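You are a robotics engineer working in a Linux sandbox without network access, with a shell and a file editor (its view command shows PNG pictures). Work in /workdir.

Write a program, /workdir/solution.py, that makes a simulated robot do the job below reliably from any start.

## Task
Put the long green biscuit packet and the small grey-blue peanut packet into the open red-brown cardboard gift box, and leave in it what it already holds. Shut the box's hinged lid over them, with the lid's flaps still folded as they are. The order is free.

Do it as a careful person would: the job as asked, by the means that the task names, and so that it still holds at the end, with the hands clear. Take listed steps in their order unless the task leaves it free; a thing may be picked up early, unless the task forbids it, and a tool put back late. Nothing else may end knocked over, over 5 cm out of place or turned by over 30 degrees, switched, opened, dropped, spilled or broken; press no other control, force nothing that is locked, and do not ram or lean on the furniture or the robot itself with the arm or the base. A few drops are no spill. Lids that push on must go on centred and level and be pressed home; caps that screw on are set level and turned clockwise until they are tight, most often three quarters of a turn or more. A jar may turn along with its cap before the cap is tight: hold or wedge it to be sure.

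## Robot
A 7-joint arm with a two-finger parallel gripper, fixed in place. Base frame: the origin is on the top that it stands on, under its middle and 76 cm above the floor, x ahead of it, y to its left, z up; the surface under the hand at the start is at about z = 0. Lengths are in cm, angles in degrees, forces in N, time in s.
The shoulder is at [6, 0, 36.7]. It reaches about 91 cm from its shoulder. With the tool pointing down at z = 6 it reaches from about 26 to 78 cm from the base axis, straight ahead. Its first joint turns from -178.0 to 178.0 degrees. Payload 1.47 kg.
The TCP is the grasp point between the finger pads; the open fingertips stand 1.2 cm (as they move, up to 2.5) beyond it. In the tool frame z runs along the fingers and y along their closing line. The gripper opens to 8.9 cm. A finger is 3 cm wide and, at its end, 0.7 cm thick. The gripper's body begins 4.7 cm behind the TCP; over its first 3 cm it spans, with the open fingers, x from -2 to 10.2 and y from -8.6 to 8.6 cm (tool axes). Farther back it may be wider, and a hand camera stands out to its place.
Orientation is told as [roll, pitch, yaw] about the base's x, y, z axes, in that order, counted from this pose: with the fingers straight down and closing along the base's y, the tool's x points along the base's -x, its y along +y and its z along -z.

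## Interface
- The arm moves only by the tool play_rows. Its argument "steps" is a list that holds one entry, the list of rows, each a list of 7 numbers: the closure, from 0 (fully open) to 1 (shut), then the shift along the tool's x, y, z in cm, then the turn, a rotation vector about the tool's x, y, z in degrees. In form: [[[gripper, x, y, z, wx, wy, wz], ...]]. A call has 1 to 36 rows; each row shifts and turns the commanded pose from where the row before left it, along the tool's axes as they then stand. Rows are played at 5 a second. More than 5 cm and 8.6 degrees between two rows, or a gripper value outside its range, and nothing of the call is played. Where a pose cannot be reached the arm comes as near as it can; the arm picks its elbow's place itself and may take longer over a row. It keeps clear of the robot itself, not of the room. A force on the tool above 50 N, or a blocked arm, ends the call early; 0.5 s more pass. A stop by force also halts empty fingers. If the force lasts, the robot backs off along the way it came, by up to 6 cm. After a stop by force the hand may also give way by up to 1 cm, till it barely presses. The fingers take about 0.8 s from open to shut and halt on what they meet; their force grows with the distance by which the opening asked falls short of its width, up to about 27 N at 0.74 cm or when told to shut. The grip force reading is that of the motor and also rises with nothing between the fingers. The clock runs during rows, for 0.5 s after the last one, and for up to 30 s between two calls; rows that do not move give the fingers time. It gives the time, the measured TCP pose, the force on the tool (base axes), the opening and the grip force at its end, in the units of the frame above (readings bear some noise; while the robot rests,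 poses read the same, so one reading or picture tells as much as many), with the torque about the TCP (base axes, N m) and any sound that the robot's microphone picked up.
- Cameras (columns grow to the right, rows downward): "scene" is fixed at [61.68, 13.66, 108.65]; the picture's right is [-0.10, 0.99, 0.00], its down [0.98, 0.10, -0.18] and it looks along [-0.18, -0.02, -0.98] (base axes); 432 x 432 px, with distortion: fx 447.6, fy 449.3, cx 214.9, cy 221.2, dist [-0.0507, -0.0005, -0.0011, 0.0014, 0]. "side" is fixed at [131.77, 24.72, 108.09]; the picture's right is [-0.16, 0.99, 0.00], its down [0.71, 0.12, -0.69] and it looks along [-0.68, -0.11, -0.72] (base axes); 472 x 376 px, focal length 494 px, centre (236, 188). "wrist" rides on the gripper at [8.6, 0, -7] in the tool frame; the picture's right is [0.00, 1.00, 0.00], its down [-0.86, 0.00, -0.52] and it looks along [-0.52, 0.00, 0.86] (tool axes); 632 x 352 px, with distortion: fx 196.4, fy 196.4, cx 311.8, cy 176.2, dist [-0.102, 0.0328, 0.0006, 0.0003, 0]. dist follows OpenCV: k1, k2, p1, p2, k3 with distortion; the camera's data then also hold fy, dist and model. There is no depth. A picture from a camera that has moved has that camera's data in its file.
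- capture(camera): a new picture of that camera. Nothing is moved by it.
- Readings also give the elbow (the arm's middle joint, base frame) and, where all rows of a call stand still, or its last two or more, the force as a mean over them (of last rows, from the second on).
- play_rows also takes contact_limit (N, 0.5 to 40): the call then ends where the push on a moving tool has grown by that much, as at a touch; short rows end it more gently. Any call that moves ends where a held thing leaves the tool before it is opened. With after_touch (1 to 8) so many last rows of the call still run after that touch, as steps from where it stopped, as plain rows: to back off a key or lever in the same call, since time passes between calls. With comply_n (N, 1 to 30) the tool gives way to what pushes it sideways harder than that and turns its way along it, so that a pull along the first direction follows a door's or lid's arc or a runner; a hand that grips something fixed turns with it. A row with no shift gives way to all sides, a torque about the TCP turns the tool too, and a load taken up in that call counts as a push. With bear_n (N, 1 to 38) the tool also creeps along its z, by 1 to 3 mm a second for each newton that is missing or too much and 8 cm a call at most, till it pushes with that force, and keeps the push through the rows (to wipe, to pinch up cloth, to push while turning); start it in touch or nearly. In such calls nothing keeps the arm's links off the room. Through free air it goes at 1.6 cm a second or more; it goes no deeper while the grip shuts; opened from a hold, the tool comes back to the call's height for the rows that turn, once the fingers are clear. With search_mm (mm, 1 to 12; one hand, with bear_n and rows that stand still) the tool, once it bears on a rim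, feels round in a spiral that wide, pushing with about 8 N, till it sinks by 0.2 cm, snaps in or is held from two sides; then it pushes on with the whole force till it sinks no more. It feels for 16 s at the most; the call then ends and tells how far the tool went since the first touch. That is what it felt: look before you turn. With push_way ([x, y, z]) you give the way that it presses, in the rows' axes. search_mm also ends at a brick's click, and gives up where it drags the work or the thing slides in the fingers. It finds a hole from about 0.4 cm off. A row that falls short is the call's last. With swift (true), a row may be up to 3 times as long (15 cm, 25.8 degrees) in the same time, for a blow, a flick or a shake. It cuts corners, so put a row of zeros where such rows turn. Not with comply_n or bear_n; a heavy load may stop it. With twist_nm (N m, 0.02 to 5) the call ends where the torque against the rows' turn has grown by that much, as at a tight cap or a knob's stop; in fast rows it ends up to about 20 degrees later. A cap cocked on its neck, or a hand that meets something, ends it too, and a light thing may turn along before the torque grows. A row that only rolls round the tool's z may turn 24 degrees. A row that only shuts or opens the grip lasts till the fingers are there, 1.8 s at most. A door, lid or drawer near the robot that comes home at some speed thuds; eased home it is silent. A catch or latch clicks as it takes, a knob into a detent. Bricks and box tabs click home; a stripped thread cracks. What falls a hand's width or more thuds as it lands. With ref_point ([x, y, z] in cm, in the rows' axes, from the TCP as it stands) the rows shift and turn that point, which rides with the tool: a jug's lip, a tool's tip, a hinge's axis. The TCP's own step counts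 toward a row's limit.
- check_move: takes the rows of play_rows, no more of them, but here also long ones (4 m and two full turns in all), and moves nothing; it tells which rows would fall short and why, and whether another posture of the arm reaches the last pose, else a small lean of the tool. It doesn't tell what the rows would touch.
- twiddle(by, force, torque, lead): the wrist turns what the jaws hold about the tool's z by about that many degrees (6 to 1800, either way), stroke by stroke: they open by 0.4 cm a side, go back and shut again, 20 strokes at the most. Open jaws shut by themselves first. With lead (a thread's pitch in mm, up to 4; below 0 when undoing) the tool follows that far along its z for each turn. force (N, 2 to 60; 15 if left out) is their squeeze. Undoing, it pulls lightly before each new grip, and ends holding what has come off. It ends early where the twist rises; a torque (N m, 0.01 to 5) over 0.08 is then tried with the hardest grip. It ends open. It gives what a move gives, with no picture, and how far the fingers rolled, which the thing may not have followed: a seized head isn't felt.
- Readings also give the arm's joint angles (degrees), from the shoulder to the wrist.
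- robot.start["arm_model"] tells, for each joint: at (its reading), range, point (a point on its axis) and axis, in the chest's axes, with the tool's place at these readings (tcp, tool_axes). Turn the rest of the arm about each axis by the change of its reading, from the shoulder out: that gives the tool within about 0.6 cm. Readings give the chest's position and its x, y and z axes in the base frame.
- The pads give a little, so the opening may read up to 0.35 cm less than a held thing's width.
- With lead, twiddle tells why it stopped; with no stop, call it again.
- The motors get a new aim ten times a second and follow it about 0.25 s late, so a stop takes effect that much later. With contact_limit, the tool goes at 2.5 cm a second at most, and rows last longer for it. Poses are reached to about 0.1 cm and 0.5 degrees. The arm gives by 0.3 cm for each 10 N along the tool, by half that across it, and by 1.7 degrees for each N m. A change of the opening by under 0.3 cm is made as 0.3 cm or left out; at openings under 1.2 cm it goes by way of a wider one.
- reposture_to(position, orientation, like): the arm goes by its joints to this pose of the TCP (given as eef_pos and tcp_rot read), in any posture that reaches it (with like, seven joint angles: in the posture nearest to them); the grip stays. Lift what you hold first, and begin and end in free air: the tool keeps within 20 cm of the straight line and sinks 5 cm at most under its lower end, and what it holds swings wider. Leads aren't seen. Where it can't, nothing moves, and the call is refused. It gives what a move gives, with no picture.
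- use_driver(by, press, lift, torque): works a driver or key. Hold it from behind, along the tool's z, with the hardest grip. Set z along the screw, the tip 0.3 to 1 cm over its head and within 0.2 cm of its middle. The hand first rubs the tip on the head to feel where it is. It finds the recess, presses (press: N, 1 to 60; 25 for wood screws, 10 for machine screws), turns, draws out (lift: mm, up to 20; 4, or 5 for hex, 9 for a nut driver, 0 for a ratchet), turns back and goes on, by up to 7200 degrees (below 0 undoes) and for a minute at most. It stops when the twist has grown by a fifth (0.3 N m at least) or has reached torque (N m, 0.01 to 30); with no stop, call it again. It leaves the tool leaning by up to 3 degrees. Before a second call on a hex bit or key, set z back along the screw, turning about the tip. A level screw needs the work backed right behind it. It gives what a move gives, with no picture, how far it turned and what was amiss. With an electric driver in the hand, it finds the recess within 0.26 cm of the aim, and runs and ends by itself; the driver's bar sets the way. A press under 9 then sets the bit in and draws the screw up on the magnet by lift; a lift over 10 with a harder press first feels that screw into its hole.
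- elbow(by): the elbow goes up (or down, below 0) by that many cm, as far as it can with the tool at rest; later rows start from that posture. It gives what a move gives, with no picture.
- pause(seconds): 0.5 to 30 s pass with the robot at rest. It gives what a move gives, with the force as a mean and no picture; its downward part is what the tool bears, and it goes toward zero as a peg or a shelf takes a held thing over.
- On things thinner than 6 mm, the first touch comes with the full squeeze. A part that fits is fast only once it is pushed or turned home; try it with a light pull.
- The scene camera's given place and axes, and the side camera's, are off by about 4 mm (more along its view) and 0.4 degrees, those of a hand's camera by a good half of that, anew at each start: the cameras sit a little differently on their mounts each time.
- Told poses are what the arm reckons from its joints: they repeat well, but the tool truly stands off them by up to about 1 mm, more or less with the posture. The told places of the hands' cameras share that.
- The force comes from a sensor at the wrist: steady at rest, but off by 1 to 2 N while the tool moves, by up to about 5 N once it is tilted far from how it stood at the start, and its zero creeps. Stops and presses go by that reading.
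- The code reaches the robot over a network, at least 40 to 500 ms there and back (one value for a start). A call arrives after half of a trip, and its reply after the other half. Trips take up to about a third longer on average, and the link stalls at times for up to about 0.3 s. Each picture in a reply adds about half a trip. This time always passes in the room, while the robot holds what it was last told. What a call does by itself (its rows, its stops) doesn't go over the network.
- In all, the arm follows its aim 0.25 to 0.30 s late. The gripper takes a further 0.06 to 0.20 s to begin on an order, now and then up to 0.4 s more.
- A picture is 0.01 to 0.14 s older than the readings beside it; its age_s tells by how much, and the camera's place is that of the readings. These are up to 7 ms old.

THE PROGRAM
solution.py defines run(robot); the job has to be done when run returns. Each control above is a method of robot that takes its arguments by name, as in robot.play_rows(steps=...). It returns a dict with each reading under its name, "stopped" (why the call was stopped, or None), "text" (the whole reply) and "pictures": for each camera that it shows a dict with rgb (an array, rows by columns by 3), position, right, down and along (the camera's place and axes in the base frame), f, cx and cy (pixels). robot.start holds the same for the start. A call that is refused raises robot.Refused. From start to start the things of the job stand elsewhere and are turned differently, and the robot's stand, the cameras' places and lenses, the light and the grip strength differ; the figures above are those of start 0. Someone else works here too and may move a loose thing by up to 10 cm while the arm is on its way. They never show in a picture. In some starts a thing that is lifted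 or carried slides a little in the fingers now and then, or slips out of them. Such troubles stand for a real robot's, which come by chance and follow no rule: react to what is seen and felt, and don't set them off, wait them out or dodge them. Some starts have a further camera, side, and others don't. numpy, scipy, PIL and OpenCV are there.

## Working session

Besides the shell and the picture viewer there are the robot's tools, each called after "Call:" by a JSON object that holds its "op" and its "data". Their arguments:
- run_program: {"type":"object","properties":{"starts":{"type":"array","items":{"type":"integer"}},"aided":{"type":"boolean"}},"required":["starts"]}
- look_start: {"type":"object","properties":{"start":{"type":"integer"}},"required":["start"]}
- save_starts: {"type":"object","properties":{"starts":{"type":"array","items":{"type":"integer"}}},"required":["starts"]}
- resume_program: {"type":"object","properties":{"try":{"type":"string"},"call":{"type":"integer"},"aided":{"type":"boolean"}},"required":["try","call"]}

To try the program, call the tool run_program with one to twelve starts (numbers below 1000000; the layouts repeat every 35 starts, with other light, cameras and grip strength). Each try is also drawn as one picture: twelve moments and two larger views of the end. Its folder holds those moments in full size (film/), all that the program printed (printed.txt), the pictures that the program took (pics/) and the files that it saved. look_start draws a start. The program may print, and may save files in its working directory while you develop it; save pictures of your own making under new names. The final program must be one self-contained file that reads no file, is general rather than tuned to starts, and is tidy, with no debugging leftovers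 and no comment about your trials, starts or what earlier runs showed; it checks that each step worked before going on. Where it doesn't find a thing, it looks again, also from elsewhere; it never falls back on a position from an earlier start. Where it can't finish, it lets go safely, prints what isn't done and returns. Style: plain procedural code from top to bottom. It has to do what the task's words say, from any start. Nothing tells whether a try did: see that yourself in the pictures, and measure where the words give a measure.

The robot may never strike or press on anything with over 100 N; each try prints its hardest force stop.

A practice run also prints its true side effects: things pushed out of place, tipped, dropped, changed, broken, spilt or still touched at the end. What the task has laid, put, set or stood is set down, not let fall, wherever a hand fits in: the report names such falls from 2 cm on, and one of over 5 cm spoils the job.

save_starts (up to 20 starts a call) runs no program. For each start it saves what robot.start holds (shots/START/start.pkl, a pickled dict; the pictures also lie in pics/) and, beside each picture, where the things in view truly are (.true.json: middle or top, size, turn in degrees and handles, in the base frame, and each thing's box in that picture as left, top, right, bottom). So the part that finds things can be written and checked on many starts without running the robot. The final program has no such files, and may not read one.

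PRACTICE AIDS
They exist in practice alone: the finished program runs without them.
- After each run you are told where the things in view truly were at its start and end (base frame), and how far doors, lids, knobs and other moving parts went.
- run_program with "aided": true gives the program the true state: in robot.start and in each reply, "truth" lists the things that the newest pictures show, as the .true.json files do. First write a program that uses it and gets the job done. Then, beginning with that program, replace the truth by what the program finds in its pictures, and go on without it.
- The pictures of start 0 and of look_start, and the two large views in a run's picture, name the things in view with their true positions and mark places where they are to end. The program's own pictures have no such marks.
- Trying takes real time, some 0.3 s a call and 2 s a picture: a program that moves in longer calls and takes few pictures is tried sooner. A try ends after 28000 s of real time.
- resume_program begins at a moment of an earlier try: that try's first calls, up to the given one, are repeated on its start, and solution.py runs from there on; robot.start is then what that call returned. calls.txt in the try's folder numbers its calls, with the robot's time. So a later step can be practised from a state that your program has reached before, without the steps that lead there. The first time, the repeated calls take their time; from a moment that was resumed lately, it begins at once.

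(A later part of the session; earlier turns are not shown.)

```bash
cd /workdir/dev; cat p3_plan.py
```

```text
# ---------------------------------------------------------------- planning
# A plan is the set of values with the least strain; one with more than STRAIN_LIMIT is not carried out.

def strain(value, fine, limit):
    """Zero while the value is fine, one at its limit, and steeply more beyond."""
    excess = np.maximum((value - fine) / (limit - fine), 0.0)
    return excess ** 2 + 20.0 * np.maximum(excess - 1.0, 0.0)


def box_field(lid):
    paper = block_points([-8.6, -6.5, 0.5], [PAPER_EDGE, 6.5, PAPER_TOP], 0.2)
    wafer = block_points([-8.6, -6.5, PAPER_TOP], [WAFER_EDGE, 6.5, WAFER_TOP], 0.2)
    card = panel_points(box_panels(lid), 0.15)[0]
    return distance_field(np.vstack([card, paper, wafer]), [-15, -13, 0], [16, 21, 26], 0.2)


def room_field(points):
    columns = np.vstack([points * [1, 1, share] for share in np.linspace(0.1, 1, 10)] + [[[6, 0, 0]]])
    return distance_field(columns, [-40, -105, 0], [110, 105, 36], 1.0)


def free_room(job, points):
    """The distance of points to the box and to the other things that have been seen."""
    if job["box"] is None:
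        return points[..., 2]
    return np.minimum(distance_at(job["card"], to_frame(job["box"], points)), distance_at(job["room"], points))


def crowding(job, positions, rotations, gap, room_to_box):
    """The strain of poses at which the hand comes near other things, the robot's stand or the box."""
    centres, radii = hand_balls(gap)
    centres = placed(centres, positions, rotations)
    total = strain((distance_at(job["room"], centres) - radii).min(1), 3.0, 0.8)
    total += strain((stand_distance(centres) - radii).min(1), 2.2, 0.5)
    if room_to_box:
        to_box = (distance_at(job["card"], to_frame(job["box"], centres)) - radii).min(1)
        total += strain(to_box, room_to_box, 0.2 * room_to_box)
    return total


def posture_strain(job, *path):
    """The strain of the arm's postures along a path of poses, each given for many plans at once."""
    joints, worst = None, 0.0
    for positions, rotations in path:
        joints, miss = inverse(job["arm"], positions, rotations, joints)
        room = np.minimum(joints - JOINT_LOW, JOINT_HIGH - joints).min(1)
        bends = 0.3 * (strain(room, 10.0, 0.0) + strain(joints[:, 1], -30.0, -70.0)
                       + strain(np.abs(joints[:, 2]), 10.0, 80.0) + ramp(joints[:, 5], 25.0, 5.0))
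        links, radii = link_balls(job["arm"], joints)
        low = strain((links[..., 2] - radii).min(1), 16.0, 8.0) + strain((free_room(job, links) - radii).min(1), 6.0, 2.0)
        worst = np.maximum(worst, strain(np.minimum(miss, 0.9 + 0.1 * miss), 0.05, 0.4) + bends + low)
    return worst


def lean_of(rotations):
    return np.degrees(np.arccos(np.clip(-rotations[:, 2, 2], -1, 1)))


def at_cruise(positions):
    return positions * [1, 1, 0] + CRUISE * UP


def plan_look(job, target, heading, spread, slant=0.0):
    """A pose at cruising height from which the hand's camera sees a target, heading about as given and
    looking back at about that slant. With a packet in the fingers, the target is kept to one side of it."""
    best_sight = unit(np.array([-0.4, 0.0 if job["held"] is None else 0.75, 1.0]))
    best_line = turn("yz", [slant, heading]) @ UP

    def poses(values):
        return at_cruise(values[:, :3]), tool_rotation(*values[:, 2:].T)

    def cost(values):
        positions, rotations = poses(values)
        line = unit(positions + rotations @ CAMERA - target)
        sight = -(line[:, None] @ rotations)[:, 0]
        aside = np.degrees(np.arccos(np.c_[sight[:, 0], np.abs(sight[:, 1]), sight[:, 2]] @ best_sight))
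        passed = target + np.arange(5.0, 21.0, 2.0)[:, None, None] * line / line[:, 2:]
        blocked = ramp(np.minimum(free_room(job, passed), stand_distance(passed)), 6.0, 0.0).max(0)
        sideways = STEREO_BASE * rotations[:, :, 1] * [1, 1, 0]
        return (strain(aside, 0.0, 30.0) + strain(np.degrees(np.arccos(line @ best_line)), 0.0, 40.0)
                + strain(lean_of(rotations), 0.0, 70.0) + 0.3 * ((values[:, 2] - heading) / spread) ** 2
                + strain(stand_distance(positions), 16.0, 10.0) + (0.0 if slant else 2.0 * blocked)
                + posture_strain(job, (positions, rotations), (positions + sideways, rotations)))

    ranges = [(target[0] - 32, target[0] + 32), (target[1] - 32, target[1] + 32),
              (heading - spread, heading + spread), (-25, 35), (-20, 20)]
    positions, rotations = poses(search(cost, ranges, 150)[0][None])
    return positions[0], rotations[0]


def astride(packet, rotations, gap):
    """The tool's positions with the fingers at an opening astride a packet, their tips just clear of what it
    lies on. Pitched fingers hold by their lower corners, so these are brought toward the packet's middle."""
    positions = ([packet[0], packet[1], 0.0] - (fingertip(gap) - 0.7) * rotations[:, :, 2]
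                 + 2.0 * rotations[:, 2, :1] * rotations[:, :, 0])
    positions[:, 2] = packet[3] - PACKET_FACE + 0.2 + np.abs(rotations[:, 2]) @ [1.5, gap / 2 + 0.7, fingertip(gap)]
    return positions


def grasp_poses(name, packet, values):
    """For rows of (turn from the packet's length, pitch, roll, slant of the way out): the tool's
    rotation, its position once it holds the packet, and the shift to cruising height."""
    rotations = tool_rotation(packet[2] + 90.0 + values[:, 0], values[:, 1], values[:, 2])
    positions = astride(packet, rotations, PACKETS[name]["hold"])
    way = UP - values[:, 3:] * rotations[:, :, 2] * [1, 1, 0]
    return rotations, positions, way * (CRUISE - positions[:, 2:])


def held_points(name, packet, values, rotations, positions):
    """A grid of points in the packet's middle plane, in the tool's frame once it is grasped."""
    grid = PACKET_GRID * [*PACKETS[name]["size"], 0]
    middle = np.tile([packet[0], packet[1], packet[3] - PACKET_FACE + 1.0], (len(values), 1))
    return (placed(grid, middle, turn("z", packet[2] + values[:, :1])) - positions[:, None]) @ rotations


def grasp_strain(job, name, packet, values, shift=0.0):
    """The strain of grasps of a packet, as it lies or after it has been shifted."""
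    rotations, positions, way = grasp_poses(name, packet, values)
    gap = PACKETS[name]["size"][0] + APPROACH
    lowest = astride(packet, rotations, gap) + shift
    crowd = np.max([crowding(job, lowest + share * way, rotations, gap, 2.0) for share in (0.0, 0.12, 0.3, 0.5)], 0)
    outline = from_frame(packet, PACKET_GRID * [*PACKETS[name]["size"], 0])
    lifted = outline[:, None, None] + shift + np.array([0.35, 0.5, 0.65])[:, None, None] * way
    crowd += strain(distance_at(job["card"], to_frame(job["box"], lifted)).min((0, 1)), 2.5, 0.5)
    return (crowd + posture_strain(job, (lowest, rotations), (positions + shift + way, rotations))
            + strain(np.abs(wrap(values[:, 0], 180.0)), 0.0, 15.0) + strain(values[:, 1], 0.0, 28.0)
            + strain(values[:, 1], 0.0, -25.0) + strain(np.abs(values[:, 2]), 0.0, 6.0) + 0.2 * values[:, 3] ** 2)


def place_poses(job, held, values):
    """For rows of (the packet's middle, heading, pitch, roll) in the box's frame: the tool's poses."""
    rotations = tool_rotation(job["box"][2] + values[:, 3], values[:, 4], values[:, 5])
    return from_frame(job["box"], values[:, :3]) - (rotations @ held[:, MIDDLE, :, None])[..., 0], rotations


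def support_height(job, points):
    """The height of what lies in the box under points of its frame."""
    height = 0.1 + 1.4 * ramp(points[..., 0], PAPER_EDGE + 0.5, PAPER_EDGE - 1.0)
    height += 1.7 * ramp(points[..., 0], WAFER_EDGE + 0.5, WAFER_EDGE - 0.5)
    for name, packet in job["packed"].items():
        edge = (np.abs(to_frame(packet, points)[..., :2]) - np.array(PACKETS[name]["size"]) / 2).max(-1)
        height = np.maximum(height, (packet[3] + 0.8) * ramp(edge, 0.5, -0.5))
    return height


def place_strain(job, name, held, values):
    positions, rotations = place_poses(job, held, values)
    points = to_frame(job["box"], placed(held, positions, rotations))
    under = support_height(job, points)
    free = points[..., 2] - under - np.prod(1.0 - 1.6 * PACKET_GRID ** 2, 1)
    fall = points[:, MIDDLE, 2] - 1.0 - under.mean(1)
    spokes = points[:, CORNERS] - points[:, MIDDLE, None]
    tilt = np.degrees(np.arccos(np.minimum(np.abs(unit(np.cross(spokes[:, 0], spokes[:, 1]))[:, 2]), 1.0)))
    corners = values[:, None, :2] + unit(spokes[..., :2]) * np.linalg.norm(spokes, axis=-1, keepdims=True)
    home, front = (2.0, 5.9) if job["packed"] else (4.0, BOX_Y)
    margin = np.minimum(([8.5, BOX_Y] - corners).min((1, 2)), (corners + [7.5, front]).min((1, 2)))
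    hold, release = PACKETS[name]["hold"], PACKETS[name]["size"][0] + RELEASE
    crowd = np.max([crowding(job, positions + lift * UP, rotations, gap, 0.9 + 0.07 * lift) for lift, gap
                    in ((0, hold), (0, release), (2, release), (4, release), (7, release), (11, release))], 0)
    return (crowd + posture_strain(job, (positions, rotations), (at_cruise(positions), rotations))
            + strain(margin, 1.3, 0.2) + strain(free.min(1), 0.1, -0.7) + 2.0 * strain(fall, 0.0, 3.0)
            + strain(tilt, 0.0, 42.0) + strain(lean_of(rotations), 0.0, 70.0)
            + 0.1 * (values[:, 0] - home) ** 2 + 0.8 * under.mean(1))


def place_ranges(heading):
    return [(-2.0, 5.5), (-2.0, 2.0), (1.0, 7.0), (heading - 50.0, heading + 50.0), (-40.0, 45.0), (-35.0, 35.0)]


def least_strain(cost, choices, enough):
    """The best plan over several sets of ranges; the later ones are searched only while none is good enough."""
    plans = []
    for ranges in choices:
        if len(plans) < 2 or min(plan[1] for plan in plans) > enough:
            plans.append(search(cost, ranges))
    return min(plans, key=lambda plan: plan[1])


def plan_transfer(job, name, packet):
    """The values of the grasp that, with the best way of laying the packet in the box, strains least."""
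    def cost(values):
        grasps = values[:, :4]
        held = held_points(name, packet, grasps, *grasp_poses(name, packet, grasps)[:2])
        return grasp_strain(job, name, packet, grasps) + place_strain(job, name, held, values[:, 4:])

    return least_strain(cost, [[(flip - 18, flip + 18), (-36, 40), (-9, 9), (0, 1)] + place_ranges(heading)
                               for heading, flip in combos(PLACE_HEADINGS, [0, 180])], 3.0)


def plan_place(job, name, held):
    """The values of the best way to lay the held packet in the box, and their strain."""
    return least_strain(lambda values: place_strain(job, name, held[None], values), map(place_ranges, PLACE_HEADINGS), 0.0)


def plan_drag(job, name, packet, view):
    """The path on which the shut fingers, pressed on a packet, draw it over the cloth to where it is
    easier to grasp; the strain of that path, and the strain of the grasp afterwards."""
    def path(values):
        rotations = tool_rotation(*values[:, 2:5].T)
        first = astride(packet, rotations, 0.0) + 0.25 * UP - rotations[:, :, 2] * [0.7, 0.7, 0]
        last = first + values[:, :3] * [1, 1, 0]
        back = rotations[:, :, 2] / rotations[:, 2:, 2]
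        return [(positions, rotations) for positions in (
            first + back * (CRUISE - first[:, 2:]), first + 8.0 * back, first + 3.0 * back, first, last,
            last + 4.0 * UP, last + 9.0 * UP, at_cruise(last))]

    def afterwards(values):
        grasps = np.c_[180.0 * values[:, 5].round(), values[:, 6], np.zeros((len(values), 2))]
        return grasp_strain(job, name, packet, grasps, values[:, :3] * [0.8, 0.8, 0])

    def cost(values):
        poses = path(values)
        shift = (poses[4][0] - poses[3][0])[:, None]
        outline = from_frame(packet, PACKET_GRID * [*PACKETS[name]["size"], 0]) + shift
        edge = (np.abs(to_frame(packet, outline)[..., :2]) - np.array(PACKETS[name]["size"]) / 2).max(-1)
        off_cloth = ((1.0 - sample(view, "cloth", outline + 0.3 * shift)) * (edge > 0.0)).mean(1)
        return (np.max([crowding(job, *pose, 0.0, 2.0) for pose in poses[1:-1]], 0)
                + posture_strain(job, poses[3], poses[0], poses[4]) + strain(lean_of(poses[0][1]), 0.0, 50.0)
                + strain(off_cloth, 0.0, 0.1) + strain(free_room(job, outline).min(1), 5.0, 1.0)
                + 0.5 * strain(np.linalg.norm(values[:, :2], axis=1), 5.0, 14.0))

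    values = search(lambda values: cost(values) + np.minimum(afterwards(values), 30.0),
                    [(-12, 12), (-12, 12), (-180, 180), (-45, 45), (-40, 40), (0, 1), (-36, 40)], 500)[0][None]
    return [(positions[0], rotations[0]) for positions, rotations in path(values)], cost(values)[0], afterwards(values)[0]


def lid_poses(job, values, lid, clear=0.0):
    """For rows of (x, distance from the hinge, heading, pitch, roll): the poses at which the shut fingers
    rest on the lid's outside at an angle, and how near the rest of the hand then comes to the lid."""
    along, out = lid_axes(lid)
    rotations = tool_rotation(*values[:, 2:].T)
    radius = 11.0 + (values[:, 1] - 11.0) * lid / job["box"][3]
    tips = np.outer(values[:, 0], [1, 0, 0]) + [0, BOX_Y, BOX_TOP + 0.1] + np.outer(radius, along)
    positions = tips - fingertip(0.0) * rotations[:, :, 2]
    centres, radii = hand_balls(0.0)
    finger = centres[:, 2] > fingertip(0.0) - 4.0
    balls = placed(centres, positions, rotations) - [0, BOX_Y, BOX_TOP + 0.1]
    beyond, above = np.maximum(balls @ along - LID_LENGTH, 0.0), balls @ out
    sunk = np.where(finger & (beyond < radii + 0.1), np.sqrt(np.maximum(radii ** 2 - beyond ** 2, 0)) - above, -9).max(1)
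    above += sunk[:, None]
    near = (np.hypot(beyond, np.maximum(np.abs(above + 1.3) - 1.3, 0.0)) - radii)[:, ~finger].min(1)
    return from_frame(job["box"], positions + np.outer(sunk + clear, out)), turn("z", job["box"][2]) @ rotations, near


def plan_lid(job):
    """The values of the best way to push the lid shut, and their strain."""
    def cost(values):
        start, rotations, _ = lid_poses(job, values, job["box"][3], LID_CLEAR)
        crowd = np.max([crowding(job, start + lift * UP, rotations, 0.0, 1.0) for lift in (0.0, 2.0, 5.0)], 0)
        path = [(at_cruise(start), rotations), (start, rotations)]
        for lid in job["box"][3] * np.array([1.0, 0.75, 0.5, 0.25, 0.0]):
            positions, _, near = lid_poses(job, values, lid)
            crowd = np.maximum(crowd, strain(near, 1.2, 0.1) + crowding(job, positions, rotations, 0.0, None))
        path.append((positions, rotations))
        return (crowd + posture_strain(job, *path) + strain(lean_of(rotations), 0.0, 70.0)
                + strain(np.abs(values[:, 0]), 0.0, 12.0) + strain(np.abs(values[:, 1] - 11.0), 0.0, 4.0)
                + 0.1 * np.cos(np.radians(values[:, 2])) ** 2)

    return search(cost, [(-6, 6), (9.5, 13.0), (-180, 180), (-60, 60), (-50, 50)])
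```

```bash
cd /workdir/dev; cat p4_job.py
```

```text
# ---------------------------------------------------------------- moving and looking

def measured_pose(reply):
    return np.array(reply["eef_pos"], float), turn("xyz", reply["tcp_rot"]) @ TOOL_DOWN


def rows_through(job, poses, step, gaps=None):
    """Rows that take the commanded pose through the poses, each at its opening, and one that stands still."""
    (position, rotation), rows = job["pose"], []
    for (goal, goal_rotation), gap in zip(poses, itertools.repeat(job["gap"]) if gaps is None else gaps):
        closure, shift = float(np.clip(1.0 - gap / FULL_GAP, 0, 1)), goal - position
        twist = Rotation.from_matrix(rotation.T @ goal_rotation).as_rotvec(degrees=True)
        count = int(max(np.linalg.norm(shift) / step, np.linalg.norm(twist) / (2.0 * step))) + 1
        for _ in range(count):
            rows.append([closure, *(shift @ rotation / count).tolist(), *(twist / count).tolist()])
            rotation = rotation @ Rotation.from_rotvec(twist / count, degrees=True).as_matrix()
        position = goal
    return rows + [[closure] + [0.0] * 6]


def arrived(job, reply, pose):
    """Notes where the arm is after a call and tells whether it came to the pose."""
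    position, rotation = measured_pose(reply)
    there = (not reply["stopped"] and np.linalg.norm(position - pose[0]) < 1.2
             and Rotation.from_matrix(rotation.T @ pose[1]).magnitude() < np.radians(4.0))
    job.update(reply=reply, pose=pose if there else (position, rotation))
    return there


def move(job, poses, step=4.0, gaps=None, **limits):
    """Takes the tool along straight lines through the poses; tells whether it got to the last."""
    rows = rows_through(job, poses, step, gaps)
    if gaps is not None:
        job["gap"] = gaps[-1]
    for first in range(0, len(rows), 36):
        reply = job["robot"].play_rows(steps=[rows[first:first + 36]], **limits)
        if reply["stopped"]:
            break
    return arrived(job, reply, poses[-1])


def in_reach(job, poses):
    rows = rows_through(job, poses, 30.0)[:-1]
    return "would fall short" not in job["robot"].check_move(steps=[rows])


def set_gap(job, gap):
    move(job, [job["pose"]], gaps=[gap])


def rise(job):
    position, rotation = job["pose"]
    return position[2] > CRUISE - 1.0 or move(job, [(at_cruise(position), rotation)])


def joints_for(job, pose):
    return inverse(job["arm"], pose[0][None], pose[1][None])[0][0]


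def reposture(job, pose):
    orientation = Rotation.from_matrix(pose[1] @ TOOL_DOWN).as_euler("xyz", degrees=True)
    try:
        reply = job["robot"].reposture_to(position=pose[0].tolist(), orientation=orientation.tolist(),
                                          like=joints_for(job, pose).tolist())
    except job["robot"].Refused:
        return False
    return arrived(job, reply, pose)


def swing_to(job, pose):
    """Goes by the joints, from cruising height, to a pose at cruising height, with the elbow up.
    Where the arm finds no such way, it goes in a straight line: from here, or else from a roomier place."""
    rise(job)
    if job["pose"][0][2] < CRUISE - 3.0:
        return False
    if reposture(job, pose):
        return True
    if not in_reach(job, [pose]):
        reposture(job, (at_cruise(ahead(bearing_of(pose[0]), 42.0)), pose[1]))
    return in_reach(job, [pose]) and move(job, [pose])


def carry_to(job, pose, then):
    """Carries a held packet to a pose from which the pose then is in reach: in a straight line,
    bent round the robot's column where it must be, or else by the joints."""
    rise(job)
    shares = np.linspace(0, 1, 9)[1:-1, None]
    joints = np.array(job["reply"]["joint angles"])
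    rotations = forward(job["arm"], joints + shares * (joints_for(job, pose) - joints))[1]
    spokes = [position[:2] - job["arm"]["point"][0, :2] for position in (job["pose"][0], pose[0])]
    line = spokes[0] + shares * (spokes[1] - spokes[0])
    least = np.interp(shares, [0, 0.25, 0.75, 1], [np.hypot(*spokes[0]), 28.0, 28.0, np.hypot(*spokes[1])]).clip(0, 28)
    line = unit(line) * np.maximum(np.linalg.norm(line, axis=1, keepdims=True), least) + job["arm"]["point"][0, :2]
    path = [(np.r_[point, CRUISE], rotation) for point, rotation in zip(line, rotations)] + [pose]
    return move(job, path) if in_reach(job, path + [then]) else swing_to(job, pose)


def look(job, camera="wrist", hide_held=True):
    picture, reply = job["robot"].capture(camera=camera)["pictures"][camera], job["reply"]
    position, rotation = measured_pose(reply)
    centres, radii = hand_balls(reply["finger_gap"])
    if hide_held and job["held"] is not None:
        centres = np.vstack([centres, 0.8 * job["held"] + 0.2 * job["held"][MIDDLE]])
        radii = np.r_[radii, np.full(len(PACKET_GRID), 1.7)]
    links, link_radii = link_balls(job["arm"], np.array([reply["joint angles"]]))
    view = make_view(picture, np.vstack([centres @ rotation.T + position, links[0]]),
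                     np.r_[radii + 0.15, link_radii], camera == "wrist")
    return corrected(view, job["mount"]) if camera == "wrist" else view


def look_around(job):
    return [look(job, camera) for camera in job["cameras"]]


def look_closely(job, target, heading, spread, slant=0.0):
    """Two views of a target from side by side; what stands up around it is noted as in the way."""
    position, rotation = plan_look(job, target, heading, spread, slant)
    swing_to(job, (position, rotation))
    views = [look(job)]
    if job["held"] is None and move(job, [(position + STEREO_BASE * rotation[:, 1] * [1, 1, 0], rotation)]):
        views.append(look(job))
        job["raised"].append((views[0]["eye"], raised_points(*views)))
    return views


def update_room(job):
    """Adds the newly seen raised points to the things in the way, but none that may belong to the box or the robot."""
    for eye, points in job["raised"]:
        sights = eye + (points - eye) * (np.arange(0.0, 22.0)[:, None, None] - eye[2]) / (points[:, 2:] - eye[2])
        apart = distance_at(job["card"], to_frame(job["box"], sights)).min(0) > 2.0
        job["things"] = np.vstack([job["things"], points[apart & (points[:, 2] > 3.5) & (stand_distance(points) > 2.5)]])
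    job.update(raised=[], room=room_field(job["things"]))


def lookouts(job):
    """Yields views from all cameras: from where the arm is, then from three other places."""
    yield look_around(job)
    for bearing in (0.0, 50.0, -50.0):
        swing_to(job, plan_look(job, ahead(bearing, 45.0), bearing, 30.0))
        yield look_around(job)


# ---------------------------------------------------------------- where things are

def set_box(job, box):
    change = np.full(4, np.inf) if job["box"] is None else np.abs(wrap(box - job["box"]))
    if change[3] > 1.0:
        job["card"] = box_field(box[3])
    job.update(box=box, confirmed=(change < [0.6, 0.6, 3.0, 1.0]).all())


def inspect_box(job, guess):
    """Looks at a guessed box from two sides; returns the views if the box is there."""
    views = []
    for side in (-110.0, 110.0):
        views += look_closely(job, np.r_[guess[:2], 7.0], bearing_of(guess) + side, 30.0, 30.0)
    if not job["mount"].any():
        job["mount"] = mount_error(views, guess)
        views = [corrected(view, job["mount"]) for view in views]
    box, fit = fit_box_and_lid(views, guess)
    if fit < 0.55:
        job["raised"] = []
        return None
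    set_box(job, box)
    update_room(job)
    return views


def locate_box(job):
    """Finds and measures the box; returns the views taken on the way, or None."""
    for overview in lookouts(job):
        for guess, fit in find_boxes(overview, LID_OPEN if job["box"] is None else job["box"][3])[:1]:
            views = inspect_box(job, guess) if fit > 0.25 else None
            if views:
                return overview + views[::2]
    return None


def box_moved(job):
    """Whether the hand's camera shows that the box is not where it was measured.
    A place that has just been measured twice in a row is not doubted again."""
    if job.pop("confirmed", False):
        return False
    view = look(job)
    (score,), (total,) = card_agreement(card_sights([view], job["box"], 0.35), job["box"][None])
    if total < 25.0:
        return False
    box, fit = fit_box([view], job["box"])
    best = fit * max(total, 120.0)
    far = np.linalg.norm(box[:2] - job["box"][:2]) > 1.1 or abs(box[2] - job["box"][2]) > 7.0
    return (far and best - score > 0.2 * total) or best < 0.1 * total


def locate_packet(job, name, earlier):
    """Finds a packet and measures it from close by; returns (x, y, yaw, z) and the view of it, or None twice."""
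    for overview, side in zip(lookouts(job), (0.0, 90.0, -90.0, 0.0)):
        for guess, likeness in find_packets(overview + earlier, name)[:2]:
            if likeness < 0.35:
                continue
            views = look_closely(job, np.r_[guess[:2], PACKET_FACE], bearing_of(guess) + side, 60.0)
            update_room(job)
            fits = [(*fit_packet([view], name, guess, 14.0, [PACKET_FACE]), view) for view in views]
            packet, likeness, view = max(fits, key=lambda fit: fit[1])
            if likeness > 0.62 and right_colour(view, name, packet):
                return packet, view
        earlier = []
    return None, None


def lies_at(job, name, packet):
    """Whether the hand's camera shows a packet still where it was measured.
    A place that has been measured twice in a row is not doubted again."""
    if job["doubted"] is not None and np.linalg.norm(job["doubted"] - packet[:2]) < 0.8:
        return True
    seen, likeness = fit_packet([look(job)], name, packet, 3.0, [packet[3]], yaws=packet[2] + np.arange(-20, 21, 10))
    there = likeness > 0.42 and np.linalg.norm(seen[:2] - packet[:2]) < 1.2 and abs(wrap(seen[2] - packet[2])) < 13.0
    job["doubted"] = None if there else packet[:2]
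    return there


def look_at_box(job, side=0.0):
    """A view from above the box, with the hand turned by about side from its present heading."""
    heading = np.degrees(np.arctan2(job["pose"][1][1, 0], job["pose"][1][0, 0]))
    heading += np.copysign(side, job["reply"]["joint angles"][6])
    swing_to(job, plan_look(job, np.r_[job["box"][:2], 3.0], heading, 60.0))
    return look(job)


def packet_in_box(job, name):
    """The packet (x, y, yaw, z), if it is seen to lie inside the box from one of two sides."""
    for side in (0.0, 70.0):
        packet, likeness = fit_packet([look_at_box(job, side)], name, job["box"], 6.0, [1.3, 2.3, 3.3, 4.3], -0.7)
        if likeness > 0.5:
            under = to_frame(job["box"], from_frame(packet, PACKET_GRID * [*PACKETS[name]["size"], 0]))
            return np.r_[packet[:3], PACKET_FACE + np.percentile(support_height(job, under), 60)]
    return None


# ---------------------------------------------------------------- the steps of the job

def hand_view(job):
    """A view of the hand's camera in the tool's frame."""
    position, rotation = measured_pose(job["reply"])
    view = look(job, hide_held=False)
    return dict(view, eye=(view["eye"] - position) @ rotation, axes=view["axes"] @ rotation)


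def still_held(job, most_slide):
    """Whether the packet is seen in the fingers, slid by no more than that; notes how it lies in them."""
    view = hand_view(job)
    held, match = follow_held(job["last view"], view, job["held"])
    if match < 0.55 or np.linalg.norm(held[MIDDLE] - job["held"][MIDDLE]) > most_slide:
        return False
    job.update({"held": held, "last view": view})
    return True


def let_go(job, name):
    set_gap(job, PACKETS[name]["size"][0] + RELEASE)
    job["held"] = None


def lower_to(job, pose):
    """Feels its way down to a pose; returns how far above it the tool is to stay, or None if a thing is in the way."""
    if move(job, [pose], 0.35, contact_limit=3.0):
        return 0.0
    short = job["pose"][0] - pose[0]
    return short[2] + 0.1 if np.linalg.norm(short) < 0.9 else None


def close_on(job, name, packet, rotation):
    """Lowers the open fingers beside a packet and closes them with their tips skimming what it lies on."""
    gaps = np.linspace(PACKETS[name]["size"][0] + APPROACH, PACKETS[name]["hold"], 10)
    positions = [astride(packet, rotation[None], gap)[0] for gap in gaps]
    move(job, [(positions[0] + 2.5 * UP, rotation)], 1.5)
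    short = lower_to(job, (positions[0], rotation))
    return short is not None and move(job, [(position + short * UP, rotation) for position in positions], gaps=gaps)


def drag_clear(job, name, packet, view, awkward):
    """Draws a packet that is hard to grasp to a freer place; tells whether that was tried."""
    path, cost, afterwards = plan_drag(job, name, packet, view)
    if cost > min(2.0 + awkward, STRAIN_LIMIT) or afterwards > 0.8 * awkward or not swing_to(job, path[0]):
        return False
    if move(job, path[1:2], gaps=[0.0]) and lies_at(job, name, packet) and move(job, path[2:3], 1.5):
        short = lower_to(job, path[3])
        if short is not None and move(job, [(path[4][0] + short * UP, path[4][1])], 0.5, contact_limit=6.0):
            move(job, path[5:], 2.0)
            return True
    move(job, path[2::-1], 2.0)
    return True


def pick_up(job, name, packet, values, from_box):
    """Grasps a packet and lifts it to cruising height; returns the poses by which it came up, or None."""
    (rotation,), (position,), (way,) = grasp_poses(name, packet, values)
    path = [(position + share * way, rotation) for share in (0.0, 0.2, 0.33, 1.0)]
    if not swing_to(job, path[3]):
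        return None
    if np.linalg.norm(packet[:2] - job["box"][:2]) < 32.0 and box_moved(job):
        locate_box(job)
        return None
    there = move(job, path[1:2], gaps=[PACKETS[name]["size"][0] + APPROACH])
    if there and (from_box or lies_at(job, name, packet)) and close_on(job, name, packet, rotation):
        job["last view"] = hand_view(job)
        job["held"] = held_points(name, packet, values, rotation[None], job["pose"][0][None])[0]
        if move(job, path[2:3], 1.5) and still_held(job, 1.1):
            move(job, path[3:], 3.0)
            return path
        put_back(job, name, path[:2])
    move(job, path[1:])
    return None


def put_back(job, name, path):
    move(job, path[:0:-1])
    move(job, path[:1], 0.5, contact_limit=4.0)
    let_go(job, name)


def lay_in_box(job, name):
    """Lays the held packet in the box and lets go of it; tells whether it did."""
    def slid():
        return np.linalg.norm(job["held"] - planned, axis=1).max() > 1.0

    for _ in range(6):
        planned = job["held"]
        values, cost = plan_place(job, name, planned)
        if cost > STRAIN_LIMIT:
            return False
        (position,), (rotation,) = place_poses(job, planned[None], values[None])
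        there = carry_to(job, (at_cruise(position), rotation), (position, rotation))
        if not still_held(job, 3.0):
            return False
        if box_moved(job):
            if not locate_box(job):
                return False
        elif there and not slid() and move(job, [(position + 4.0 * UP, rotation)], 2.5):
            if not still_held(job, 2.0):
                return False
            if not slid():
                move(job, [(position, rotation)], 0.5, contact_limit=4.0)
            if job["pose"][0][2] < position[2] + 1.0:
                let_go(job, name)
                move(job, [(job["pose"][0] + 5.0 * UP, rotation)], 1.2)
                return True
    return False


def pack(job, name, earlier):
    """Puts one packet into the box; tells whether it is seen to lie there.
    One that has slipped out of the fingers into the box is taken up again and laid down, if it can be."""
    inside = None
    for attempt in range(8):
        packet, view = locate_packet(job, name, earlier) if inside is None else (inside, None)
        if packet is None:
            break
        earlier = []
        values, cost = plan_transfer(job, name, packet)
        awkward = grasp_strain(job, name, packet, values[None, :4])[0]
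        if inside is None and awkward > 1.2 + 0.5 * attempt and drag_clear(job, name, packet, view, awkward):
            continue
        if cost > STRAIN_LIMIT:
            break
        path = pick_up(job, name, packet, values[None, :4], inside is not None)
        laid = path is not None and lay_in_box(job, name)
        if path is not None and not laid:
            carry_to(job, path[-1], path[0])
            put_back(job, name, path)
            move(job, path[1:])
        if path is not None or inside is not None:
            inside = packet_in_box(job, name)
        if laid and inside is not None:
            break
    if inside is not None:
        x, y, _ = to_frame(job["box"], [inside[0], inside[1], 0.0])
        job["packed"][name] = np.array([x, y, inside[2] - job["box"][2], inside[3]])
    return inside is not None


def shut_lid(job):
    """Pushes the lid shut from behind with the shut fingers; tells whether it is seen to be shut."""
    for _ in range(3):
        values, cost = plan_lid(job)
        if cost > STRAIN_LIMIT:
            return False

        def pose(lid, clear=0.0):
            (position,), (rotation,), _ = lid_poses(job, values[None], lid, clear)
            return position, rotation

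        start, rotation = pose(job["box"][3], LID_CLEAR)
        job["gap"] = 0.0
        if not swing_to(job, (at_cruise(start), rotation)) or box_moved(job):
            if not locate_box(job):
                return False
            continue
        set_gap(job, 0.0)
        if move(job, [(start, rotation)], 1.5):
            arc = [pose(lid) for lid in np.linspace(job["box"][3], 0.0, 16)]
            move(job, arc + [pose(0.0, -0.25)], 1.5, contact_limit=7.0)
        position = job["pose"][0]
        move(job, [(position + 2.0 * UP, rotation)], 1.0)
        angle = fit_lid([look_at_box(job)], job["box"], np.arange(0.0, 131.0, 2.0))[3]
        if angle <= 4.0:
            return True
        set_box(job, np.r_[job["box"][:3], max(angle + 4.0, 20.0)])
    return False


def run(robot):
    job = dict(robot=robot, arm=arm_chain(robot.start), cameras=list(robot.start["pictures"]), reply=robot.start,
               pose=measured_pose(robot.start), gap=FULL_GAP, mount=np.zeros(6), held=None, box=None,
               raised=[], things=np.zeros((0, 3)), packed={}, doubted=None)
    views = locate_box(job)
    if not views:
        print("Not done: the gift box was not found; nothing is packed and the lid is not shut.")
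        return
    missing = [name for name in PACKETS if not pack(job, name, views)]
    if missing:
        print("Not done: the " + " and the ".join(missing) + " could not be put into the box; its lid is left open.")
    elif not shut_lid(job):
        print("Not done: both packets are in the box, but its lid is not shut.")
    else:
        print("Done: both packets are in the box and its lid is shut.")
    rise(job)
```

```bash
cd /workdir/dev; cat p2_vision.py; cat debug.py; cat build.sh; cat ed.py
```

```text
# ---------------------------------------------------------------- pictures

def colour_features(rgb):
    """Log brightness, log red over green and log blue over green."""
    log = np.log(rgb.astype(np.float32) + 4.0)
    return np.stack([log.mean(-1), log[..., 0] - log[..., 1], log[..., 2] - log[..., 1]], -1)


def ramp(value, zero, one):
    return np.clip((value - zero) / (one - zero), 0.0, 1.0)


def make_view(picture, centres, radii, on_hand):
    """A picture without distortion and colour cast; the balls that cover the robot are masked out."""
    height, width = picture["rgb"].shape[:2]
    lens = np.array([[picture["f"], 0, picture["cx"]], [0, picture.get("fy", picture["f"]), picture["cy"]], [0, 0, 1]])
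    maps = cv2.initUndistortRectifyMap(lens, np.array(picture.get("dist", [0.0] * 5), float), None, lens,
                                       (width, height), cv2.CV_32FC1)
    rgb = cv2.remap(np.ascontiguousarray(picture["rgb"]), *maps, cv2.INTER_LINEAR).astype(np.float32)
    view = dict(lens=lens, eye=np.array(picture["position"], float),
                axes=np.array([picture["right"], picture["down"], picture["along"]], float))
    valid = (maps[0] > 1) & (maps[0] < width - 2) & (maps[1] > 1) & (maps[1] < height - 2)
    if on_hand:
        valid[int(picture["cy"] + 0.69 * picture["f"]):] = False
    rays = unit(pixel_rays(view, np.stack(np.meshgrid(np.arange(width), np.arange(height)), -1))).astype(np.float32)
    for offset, radius in zip((centres - view["eye"]).astype(np.float32), radii):
        if np.linalg.norm(offset) > radius + 2.5:
            valid &= rays @ offset < np.sqrt(offset @ offset - radius ** 2)
    soft = colour_features(cv2.GaussianBlur(rgb, (0, 0), 5))
    cloth, cast = valid & (soft[..., 2] - soft[..., 1] > 0.12) & (soft[..., 0] < 5.0), 0.0
    for _ in range(3):
        if cloth.mean() > 0.02:
            cast = np.median(soft[cloth], 0) - np.float32(CLOTH)
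        bright, red, blue = np.moveaxis(soft - cast, -1, 0)
        cloth = valid & (blue - red > 0.18) & (blue > 0.09) & (bright < 5.0)
    colour = colour_features(cv2.GaussianBlur(rgb, (0, 0), 0.6)) - cast
    hue = np.degrees(np.arctan2(colour[..., 2], colour[..., 1]))
    strong = ramp(np.hypot(colour[..., 1], colour[..., 2]), 0.08, 0.22)
    red = strong * ramp(hue, -49, -37) * ramp(hue, 6, -4) * ramp(colour[..., 1], 1.1, 0.85)
    tan = strong * ramp(hue, -37, -49) * ramp(hue, -88, -76)
    view.update(valid=valid.astype(np.float32), colour=colour, cloth=cloth.astype(np.float32),
                card=np.stack([red * valid, tan * valid, valid], -1).astype(np.float32))
    return view


def pixel_rays(view, pixels):
    lens = view["lens"]
    flat = (pixels - lens[:2, 2]) / lens.diagonal()[:2]
    return flat @ view["axes"][:2] + view["axes"][2]


def pixels_of(view, points):
    seen = (points - view["eye"]) @ (view["lens"] @ view["axes"]).T
    return np.where(seen[..., 2:] > 1.0, seen[..., :2] / np.maximum(seen[..., 2:], 1.0), -9.0).astype(np.float32)


def on_level(view, pixels, z):
    rays = pixel_rays(view, pixels)
    return view["eye"] + rays * ((z - view["eye"][2]) / rays[..., 2])[..., None]


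def sample(view, layer, points):
    """A layer of a view at a two-dimensional array of points; zero outside the picture."""
    return cv2.remap(view[layer], pixels_of(view, points), None, cv2.INTER_LINEAR)


def level_grid(centre, half, step):
    span = np.arange(-half, half + step / 2, step)
    return np.stack([*np.meshgrid(span, span), np.zeros((len(span), len(span)))], -1) + centre


def corrected(view, error):
    """A view of the hand's camera with the error of its mount (shift, then turn) taken out."""
    return dict(view, eye=view["eye"] + error[:3] @ view["axes"],
                axes=Rotation.from_rotvec(error[3:], degrees=True).as_matrix() @ view["axes"])


def mount_error(views, centre):
    """The error of the hand camera's mount that makes the table cloth agree between its views."""
    grid, pairs = level_grid([centre[0], centre[1], 0.0], 36.0, 0.18), []
    flat = [np.clip(sample(view, "colour", grid)[..., 0] * 70 - 170, 0, 255).astype(np.uint8) for view in views]
    for i, j in itertools.combinations(range(len(views)), 2):
        shared = (sample(views[i], "cloth", grid) * sample(views[j], "cloth", grid) > 0.9).astype(np.uint8)
        first = cv2.goodFeaturesToTrack(flat[i], 300, 0.02, 10, mask=cv2.erode(shared, np.ones((21, 21))))
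        if first is None:
            continue
        second, found, _ = cv2.calcOpticalFlowPyrLK(flat[i], flat[j], first, None, winSize=(25, 25), maxLevel=1)
        good = (found[:, 0] == 1) & (np.linalg.norm(second - first, axis=2)[:, 0] < 10)
        spots = [grid[0, 0] + 0.18 * np.c_[cells[good, 0], np.zeros(good.sum())] for cells in (first, second)]
        pairs.append((views[i], pixels_of(views[i], spots[0]), views[j], pixels_of(views[j], spots[1])))
    if sum(len(pair[1]) for pair in pairs) < 30:
        return np.zeros(6)

    def mismatch(error):
        gaps = [on_level(corrected(a, error), pa, 0.0) - on_level(corrected(b, error), pb, 0.0) for a, pa, b, pb in pairs]
        return np.r_[np.vstack(gaps)[:, :2].ravel(), 0.3 * error]

    return optimize.least_squares(mismatch, np.zeros(6), loss="soft_l1", f_scale=0.08).x


def raised_points(first, second):
    """Points that stand above the table, from two views of the hand's camera taken side by side."""
    def local(image):
        return cv2.blur(image, (9, 9))

    height, width = first["valid"].shape
    pixels = np.stack(np.meshgrid(np.arange(0, width, 2), np.arange(0, height, 2)), -1)
    here, valid = first["colour"][::2, ::2, 0].copy(), first["valid"][::2, ::2].copy()
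    spread = local(here * here) - local(here) ** 2
    levels = np.r_[-76.0, -20.0, -0.7, 0.0, 0.7, 1.5, np.arange(2.5, 19.0, 0.75)]
    matches = []
    for z in levels:
        points = on_level(first, pixels, z)
        there = sample(second, "colour", points)[..., 0]
        match = (local(here * there) - local(here) * local(there)) / np.sqrt(
            (spread + 5e-4) * (local(there * there) - local(there) ** 2 + 5e-4))
        matches.append(np.where(local(valid * sample(second, "valid", points)) > 0.99, match, np.nan))
    matches = np.array(matches)
    low = np.nan_to_num(matches[levels < 2], nan=1.0).max(0)
    matches = np.nan_to_num(matches, nan=-1.0)
    z = levels[matches.argmax(0)].astype(np.float32)
    sure = (matches.max(0) > np.maximum(0.8, low + 0.2)) & (pixel_rays(first, pixels)[..., 2] < -0.3)
    sure &= (ndimage.maximum_filter(z, 3) - ndimage.minimum_filter(z, 3)) < 2.0
    sure = ndimage.binary_opening(sure, np.ones((3, 3)))
    return on_level(first, pixels[sure], z[sure])


# ---------------------------------------------------------------- finding the box

def card_sights(views, box, step):
    """For each view: the points of the card that it sees, their areas, and which show the red outside."""
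    panels, sights = box_panels(box[3]), []
    points, areas = panel_points(panels, step)
    for view in views:
        eye = to_frame(box, view["eye"])
        facing = (areas * unit(eye - points)).sum(1)
        lit = (points[:, 2] > WAFER_TOP + 0.5) & (points[:, 0] < BOX_X + 0.05)
        seen = ~hidden_by(panels, points, eye) & ((facing > 0) | lit)
        sights.append((view, points[seen], np.abs(facing[seen]), facing[seen] > 0))
    return sights


def card_agreement(sights, boxes):
    """For each box: the area with the expected colour less that without, and the area in view."""
    rotations, origins = turn("z", boxes[:, 2:3]), boxes[:, :3] * [1, 1, 0]
    score, total = np.zeros(len(boxes)), np.zeros(len(boxes))
    for view, points, areas, outside in sights:
        red, tan, valid = np.moveaxis(sample(view, "card", placed(points, origins, rotations)), -1, 0)
        weights = areas * np.where(outside, 1.0, 0.4)
        score += (np.where(outside, 2 * red - 0.5 * tan, 2 * tan - 0.5 * red) - valid) @ weights
        total += valid @ weights
    return score, total


def fit_box(views, box, steps=(1.2, 0.6, 0.3, 0.15, 0.07)):
    """The box that fits the views best near a guess, and how well it fits (up to 1)."""
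    box, moves = np.array(box, float), combos([0, -1, 1], [0, -1, 1], [0, -5, 5], [0])
    for step in steps:
        sights = card_sights(views, box, max(0.35, step))
        for _ in range(8):
            score, total = card_agreement(sights, box + step * moves)
            best = score.argmax()
            box += step * moves[best]
            if best == 0:
                break
    return box, score[best] / max(total[best], 120.0)


def fit_box_and_lid(views, guess):
    """The same, but with the lid at another angle if that fits clearly better."""
    box, fit = fit_box(views, guess)
    if fit > 0.86:
        return box, fit
    others = [fit_box(views, np.r_[box[:3], lid], (1.2, 0.6, 0.3, 0.15)) for lid in np.arange(40.0, 125.0, 4.0)]
    other = max(others, key=lambda other: other[1])
    return other if other[1] > fit + 0.1 else (box, fit)


def fit_lid(views, box, angles):
    """The box with that one of the lid angles which fits the views best."""
    boxes = [np.r_[box[:3], angle] for angle in angles]
    return max(boxes, key=lambda b: card_agreement(card_sights(views, b, 0.35), b[None])[0][0])


def find_boxes(views, lid):
    """Places where the views may show the box, the likeliest first, each with its fit."""
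    guesses, shifts = [], combos([-4.5, -1.5, 1.5, 4.5], [-4.5, -1.5, 1.5, 4.5], [0], [0])
    for x, y in combos(np.arange(-30, 100, 12), np.arange(-96, 97, 12)):
        around = block_points([x - 13, y - 13, 2], [x + 13, y + 13, 20], 2.5)[None]
        if not 18 < np.hypot(x - 6, y) < 98 or sum(sample(v, "card", around)[..., 0].mean() for v in views) < 0.04:
            continue
        for yaw in range(0, 360, 20):
            boxes = np.array([x, y, yaw, lid]) + shifts
            score = card_agreement(card_sights(views, np.array([x, y, yaw, lid]), 2.5), boxes)[0]
            guesses.append((score.max(), boxes[score.argmax()]))
    guesses.sort(key=lambda guess: -guess[0])
    fits = [fit_box(views, box, (1.6, 0.8, 0.4)) for _, box in guesses[:12]]
    return sorted(fits, key=lambda fit: -fit[1])


# ---------------------------------------------------------------- finding a packet

def packet_pattern(name, yaw, step, rim):
    """A drawing of a packet on the cloth seen from above, and the part that counts: up to rim beyond its edge."""
    packet = PACKETS[name]
    x, y, _ = np.moveaxis(level_grid([0, 0, 0], step * np.ceil(7.2 / step), step) @ turn("z", yaw), -1, 0)
    edge = np.maximum(np.abs(x) - packet["size"][0] / 2 + 0.2, np.abs(y) - packet["size"][1] / 2 + 0.1)
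    layers = [(edge, packet["ground"])]
    for shape, cx, cy, rx, ry, colour in packet["print"]:
        bar = np.maximum(np.abs(x - cx) - rx, np.abs(y - cy) - ry)
        layers.append((bar if shape == "bar" else (np.hypot((x - cx) / rx, (y - cy) / ry) - 1) * rx, colour))
    rgb = np.zeros(x.shape + (3,)) + [62, 72, 89]
    for outside, colour in layers:
        rgb += ramp(outside, 0.25, -0.25)[..., None] * (colour - rgb)
    return colour_features(rgb), (edge < rim).astype(np.float32)


def packet_likeness(view, name, grid, step, yaws, rim=1.0):
    """How like the packet each place of a level grid looks (up to 1), for each of the yaws."""
    def summed(image, kernel):
        return cv2.filter2D(image, -1, kernel, borderType=cv2.BORDER_CONSTANT)

    weights, cloth = np.float32([0.4, 1.0, 1.0]), np.float32(CLOTH)
    seen = (sample(view, "colour", grid) - cloth) * weights * (sample(view, "valid", grid) > 0.9)[..., None]
    seen = cv2.GaussianBlur(seen, (0, 0), 0.25 / step)
    layers, power, maps = cv2.split(seen), (seen ** 2).sum(-1), []
    for yaw in yaws:
        pattern, part = packet_pattern(name, yaw, step, rim)
        part /= part.sum()
        pattern = (pattern - cloth) * weights
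        mean = (pattern * part[..., None]).sum((0, 1))
        pattern -= mean
        means = [summed(layer, part) for layer in layers]
        shared = sum(summed(layer, pattern[..., k] * part) for k, layer in enumerate(layers))
        spread = summed(power, part) - sum(m * m for m in means) + ((pattern ** 2).sum(-1) * part).sum()
        tint = (means[1] - mean[1]) ** 2 + (means[2] - mean[2]) ** 2
        maps.append(2 * shared / (spread + tint))
    return np.array(maps)


def find_packets(views, name):
    """Places (x, y, yaw, z) where the views may show the packet, the likeliest first."""
    step, yaws = 0.6, np.arange(0, 360, 20)
    grid = level_grid([10.0, 0.0, 1.3], 93.0, step)[:, 80:]
    maps = np.sort([ndimage.maximum_filter(packet_likeness(view, name, grid, step, yaws), (1, 3, 3))
                    * (0.7 + 0.3 * ramp(cv2.blur(sample(view, "cloth", grid), (31, 31)), 0.1, 0.45))
                    for view in views], 0)
    likeness = 0.7 * maps[-1] + 0.3 * np.maximum(maps[-2:][0], 0)
    best = likeness.max(0) * (np.hypot(grid[..., 0] - 6, grid[..., 1]) < 96)
    found = []
    for _ in range(4):
        cell = np.unravel_index(best.argmax(), best.shape)
        found.append((np.array([*grid[cell][:2], yaws[likeness[(slice(None), *cell)].argmax()], 1.3]), best[cell]))
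        best[np.linalg.norm(grid - grid[cell], axis=-1) < 6] = 0
    return found


def right_colour(view, name, packet):
    """Whether the packet's ground has the colour asked for: others of its make differ only in that."""
    ends = combos(np.linspace(-0.38, 0.38, 9), [-0.45, -0.42, 0.42, 0.45], [1]) * [*PACKETS[name]["size"], packet[3]]
    return np.median(sample(view, "colour", from_frame(packet, ends)[None])[0, :, 1]) < PACKETS[name]["redness"]


def fit_packet(views, name, centre, radius, heights, rim=1.0, yaws=np.arange(0, 360, 10)):
    """The packet (x, y, yaw, z) that fits close views best around a place, and its likeness."""
    def best_fit(middle, half, step, yaws, z):
        grid = level_grid([middle[0], middle[1], z], half + 7.5, step)
        likeness = np.mean([packet_likeness(view, name, grid, step, yaws, rim) for view in views], 0)
        likeness *= np.linalg.norm(grid[..., :2] - middle[:2], axis=-1) <= half
        k, *cell = np.unravel_index(likeness.argmax(), likeness.shape)
        return np.array([*grid[tuple(cell)][:2], yaws[k], z]), likeness.max()

    rough = max((best_fit(centre, radius, 0.4, yaws, z) for z in heights), key=lambda fit: fit[1])[0]
    return best_fit(rough, 1.0, 0.15, rough[2] + np.arange(-10, 11, 2), rough[3])


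def follow_held(first, now, held):
    """The points of a held packet after it has slid and swung in the fingers between two views
    (all in the tool's frame), and how well its print then agrees between the two (up to 1)."""
    def detail(view):
        colour = cv2.GaussianBlur(view["colour"], (0, 0), 2.0)
        colour -= cv2.GaussianBlur(colour, (0, 0), 14.0)
        return dict(view, colour=np.tanh(colour * np.float32([1.0, 6.0, 6.0])))

    def moved(points, values):
        return placed(points - held[MIDDLE], held[MIDDLE] + values[:, :3], turn("y", values[:, 3:]))

    def cost(values):
        after = sample(now, "colour", moved(face, values)).reshape(len(values), -1)
        match = after @ unit(before) / (np.linalg.norm(after, axis=1) + 0.1)
        return ((values / [10, 6, 8, 150]) ** 2).sum(1) - match

    first, now = detail(first), detail(now)
    across, along = held[12] - held[2], held[9] - held[5]
    spots = combos(np.linspace(-0.25, 0.25, 15), np.linspace(-0.22, 0.35, 29))
    face = spots @ [across, along * np.sign(along[0])] + held[MIDDLE] - np.outer(1.2 - 4.3 * spots[:, 1] ** 2, UP)
    face = face[sample(first, "valid", face[None])[0] > 0.9]
    before = sample(first, "colour", face[None]).ravel()
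    values, least = search(cost, [(-2.5, 2.5), (-0.8, 0.8), (-0.8, 1.6), (-30, 30)], 250)
    return moved(held, values[None])[0], -least



# ---- dev only
import time as _time
_T0 = _time.process_time()
np.set_printoptions(precision=2, suppress=True, linewidth=200)
_clock = [0]
_count = itertools.count()
_LOG = open("log.txt", "w")
def _say(*a):
    print(*a, file=_LOG, flush=True)
def _fmt(x):
    if isinstance(x, dict): return "{}"
    if isinstance(x, np.ndarray): return str(x.round(2)).replace("\n", "") if x.size <= 12 and x.shape != (3, 3) else f"<{len(x)}>"
    if isinstance(x, (list, tuple)): return "(" + " ".join(_fmt(y) for y in x[:4]) + ")"
    if isinstance(x, (float, np.floating)): return f"{x:.2f}"
    return "" if callable(x) else str(x)
def _trace(name):
    f = globals()[name]
    def g(*a, **k):
        t = _time.process_time(); r = f(*a, **k)
        _say(f"{name} {_fmt([x for x in a if not isinstance(x, (dict, list))])} -> {_fmt(r)} [{_time.process_time() - t:.1f}]")
        return r
    globals()[name] = g
for _n in "find_boxes find_packets fit_packet fit_lid fit_box_and_lid mount_error plan_transfer plan_drag plan_place plan_lid in_reach box_moved right_colour packet_in_box inspect_box lay_in_box lies_at".split(): _trace(_n)
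_fit_box = fit_box
def fit_box(views, box, steps=None):
    if steps: return _fit_box(views, box, steps)
    r = _fit_box(views, box); a, t = card_agreement(card_sights(views, box, .35), box[None]); _say("fit_box", len(views), _fmt(r), f"before {a[0]:.0f}/{t[0]:.0f} after {r[1] * max(t[0], 120):.0f}"); return r
_box_moved = box_moved
def box_moved(job):
    global look
    _look = look; keep = []
    def look(*a, **k):
        keep.append(_look(*a, **k)); return keep[-1]
    r = _box_moved(job); look = _look
    for v in keep: np.savez_compressed(f"boxcheck_{int(_clock[0])}.npz", card=(v["card"] * 255).astype("u1"), lens=v["lens"], eye=v["eye"], axes=v["axes"], box=job["box"], held=job["held"] is not None)
    return r
_reposture = reposture
def reposture(job, pose):
    r = _reposture(job, pose)
    if not r: print("reposture refused", _clock[0], _fmt(pose[0]))
    return r
_follow = follow_held
def follow_held(a, b, held):
    h, q = _follow(a, b, held); _say("held", _fmt(h[7] - held[7]), f"swing {(h[9] - h[5] - held[9] + held[5])[2]:.1f} q {q:.2f}"); return h, q
_still = still_held
def still_held(job, most):
    r = _still(job, most)
    if not r: print("not held", _clock[0])
    return r
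_locate_box = locate_box
def locate_box(job):
    if job["box"] is not None: print("box again", _clock[0])
    return _locate_box(job)
_drag = drag_clear
def drag_clear(job, name, packet, view, awkward):
    _say("awkward", _fmt(awkward)); r = _drag(job, name, packet, view, awkward); print("drag", name, job["reply"]["time_s"], r); return r
_arrived = arrived
def arrived(job, reply, pose):
    ok = _arrived(job, reply, pose); _clock[0] = reply["time_s"]
    _say("   ", reply["time_s"], "at", reply["eef_pos"], reply["tcp_rot"], "gap", reply["finger_gap"], "F", reply["wrist_force"], "J", [round(j) for j in reply["joint angles"]], "" if ok else f"FAILED {_fmt(pose[0])} {reply['stopped']}")
    if not ok and not (job["gap"] == 0 and len(job["packed"]) == 2): print("failed move", reply["time_s"], str(reply["stopped"])[:70])
    return ok
_update_room = update_room
def update_room(job):
    _update_room(job); np.save("things.npy", job["things"].astype("f2"))
_run = run
def run(robot):
    capture = robot.capture; last = [None]; _seen = {}; _names = [n for n in ("",)]
    def traced(camera):
        reply = capture(camera=camera)
        for t in reply.get("truth", []):
            c = t.get("centre") or t.get("middle")
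            if c and "packet" not in t["name"] and "box " not in t["name"] and _names.count(t["name"]) < 2:
                if t["name"] in _seen and np.linalg.norm(np.subtract(c, _seen[t["name"]])) > 1.0: print("MOVED", t["name"], _seen[t["name"]], c, _clock[0])
                _seen[t["name"]] = c
        o = [f"{t['name'][:4]} {t['centre']} {t.get('yaw')} t{t.get('tilt')} {t.get('foot_top_z')}" for t in reply.get("truth", []) if t["name"] in ("biscuit packet", "peanut packet", "gift box")][:3]
        _say("  pic", camera, "#%d" % next(_count), *([] if o == last[0] else o)); last[0] = o
        return reply
    robot.capture = traced
    _run(robot); print("cpu", round(_time.process_time() - _T0))
#!/bin/sh
cd /workdir/dev; cat p1_* p2_* p3_* p4_* > ../solution.py
[ "$1" = final ] || cat debug.py >> ../solution.py
python3 -m pyflakes ../solution.py 2>/dev/null || python3 -c "compile(open('../solution.py').read(),'s','exec')"
import re
def sub(f,a,b):
    s=open(f).read(); assert s.count(a)==1,(f,a,s.count(a)); open(f,'w').write(s.replace(a,b))
def func(f,name,new):
    s=open(f).read(); m=re.search(r'^def '+name+r'\(.*?(?=^def |^# ----|\Z)',s,re.S|re.M); assert m,name
    t=s[:m.start()]+(new.strip('\n')+'\n\n\n' if new else '')+s[m.end():]
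    open(f,'w').write(t.rstrip('\n')+'\n\n' if f[1]!='4' else t.rstrip('\n')+'\n')
```

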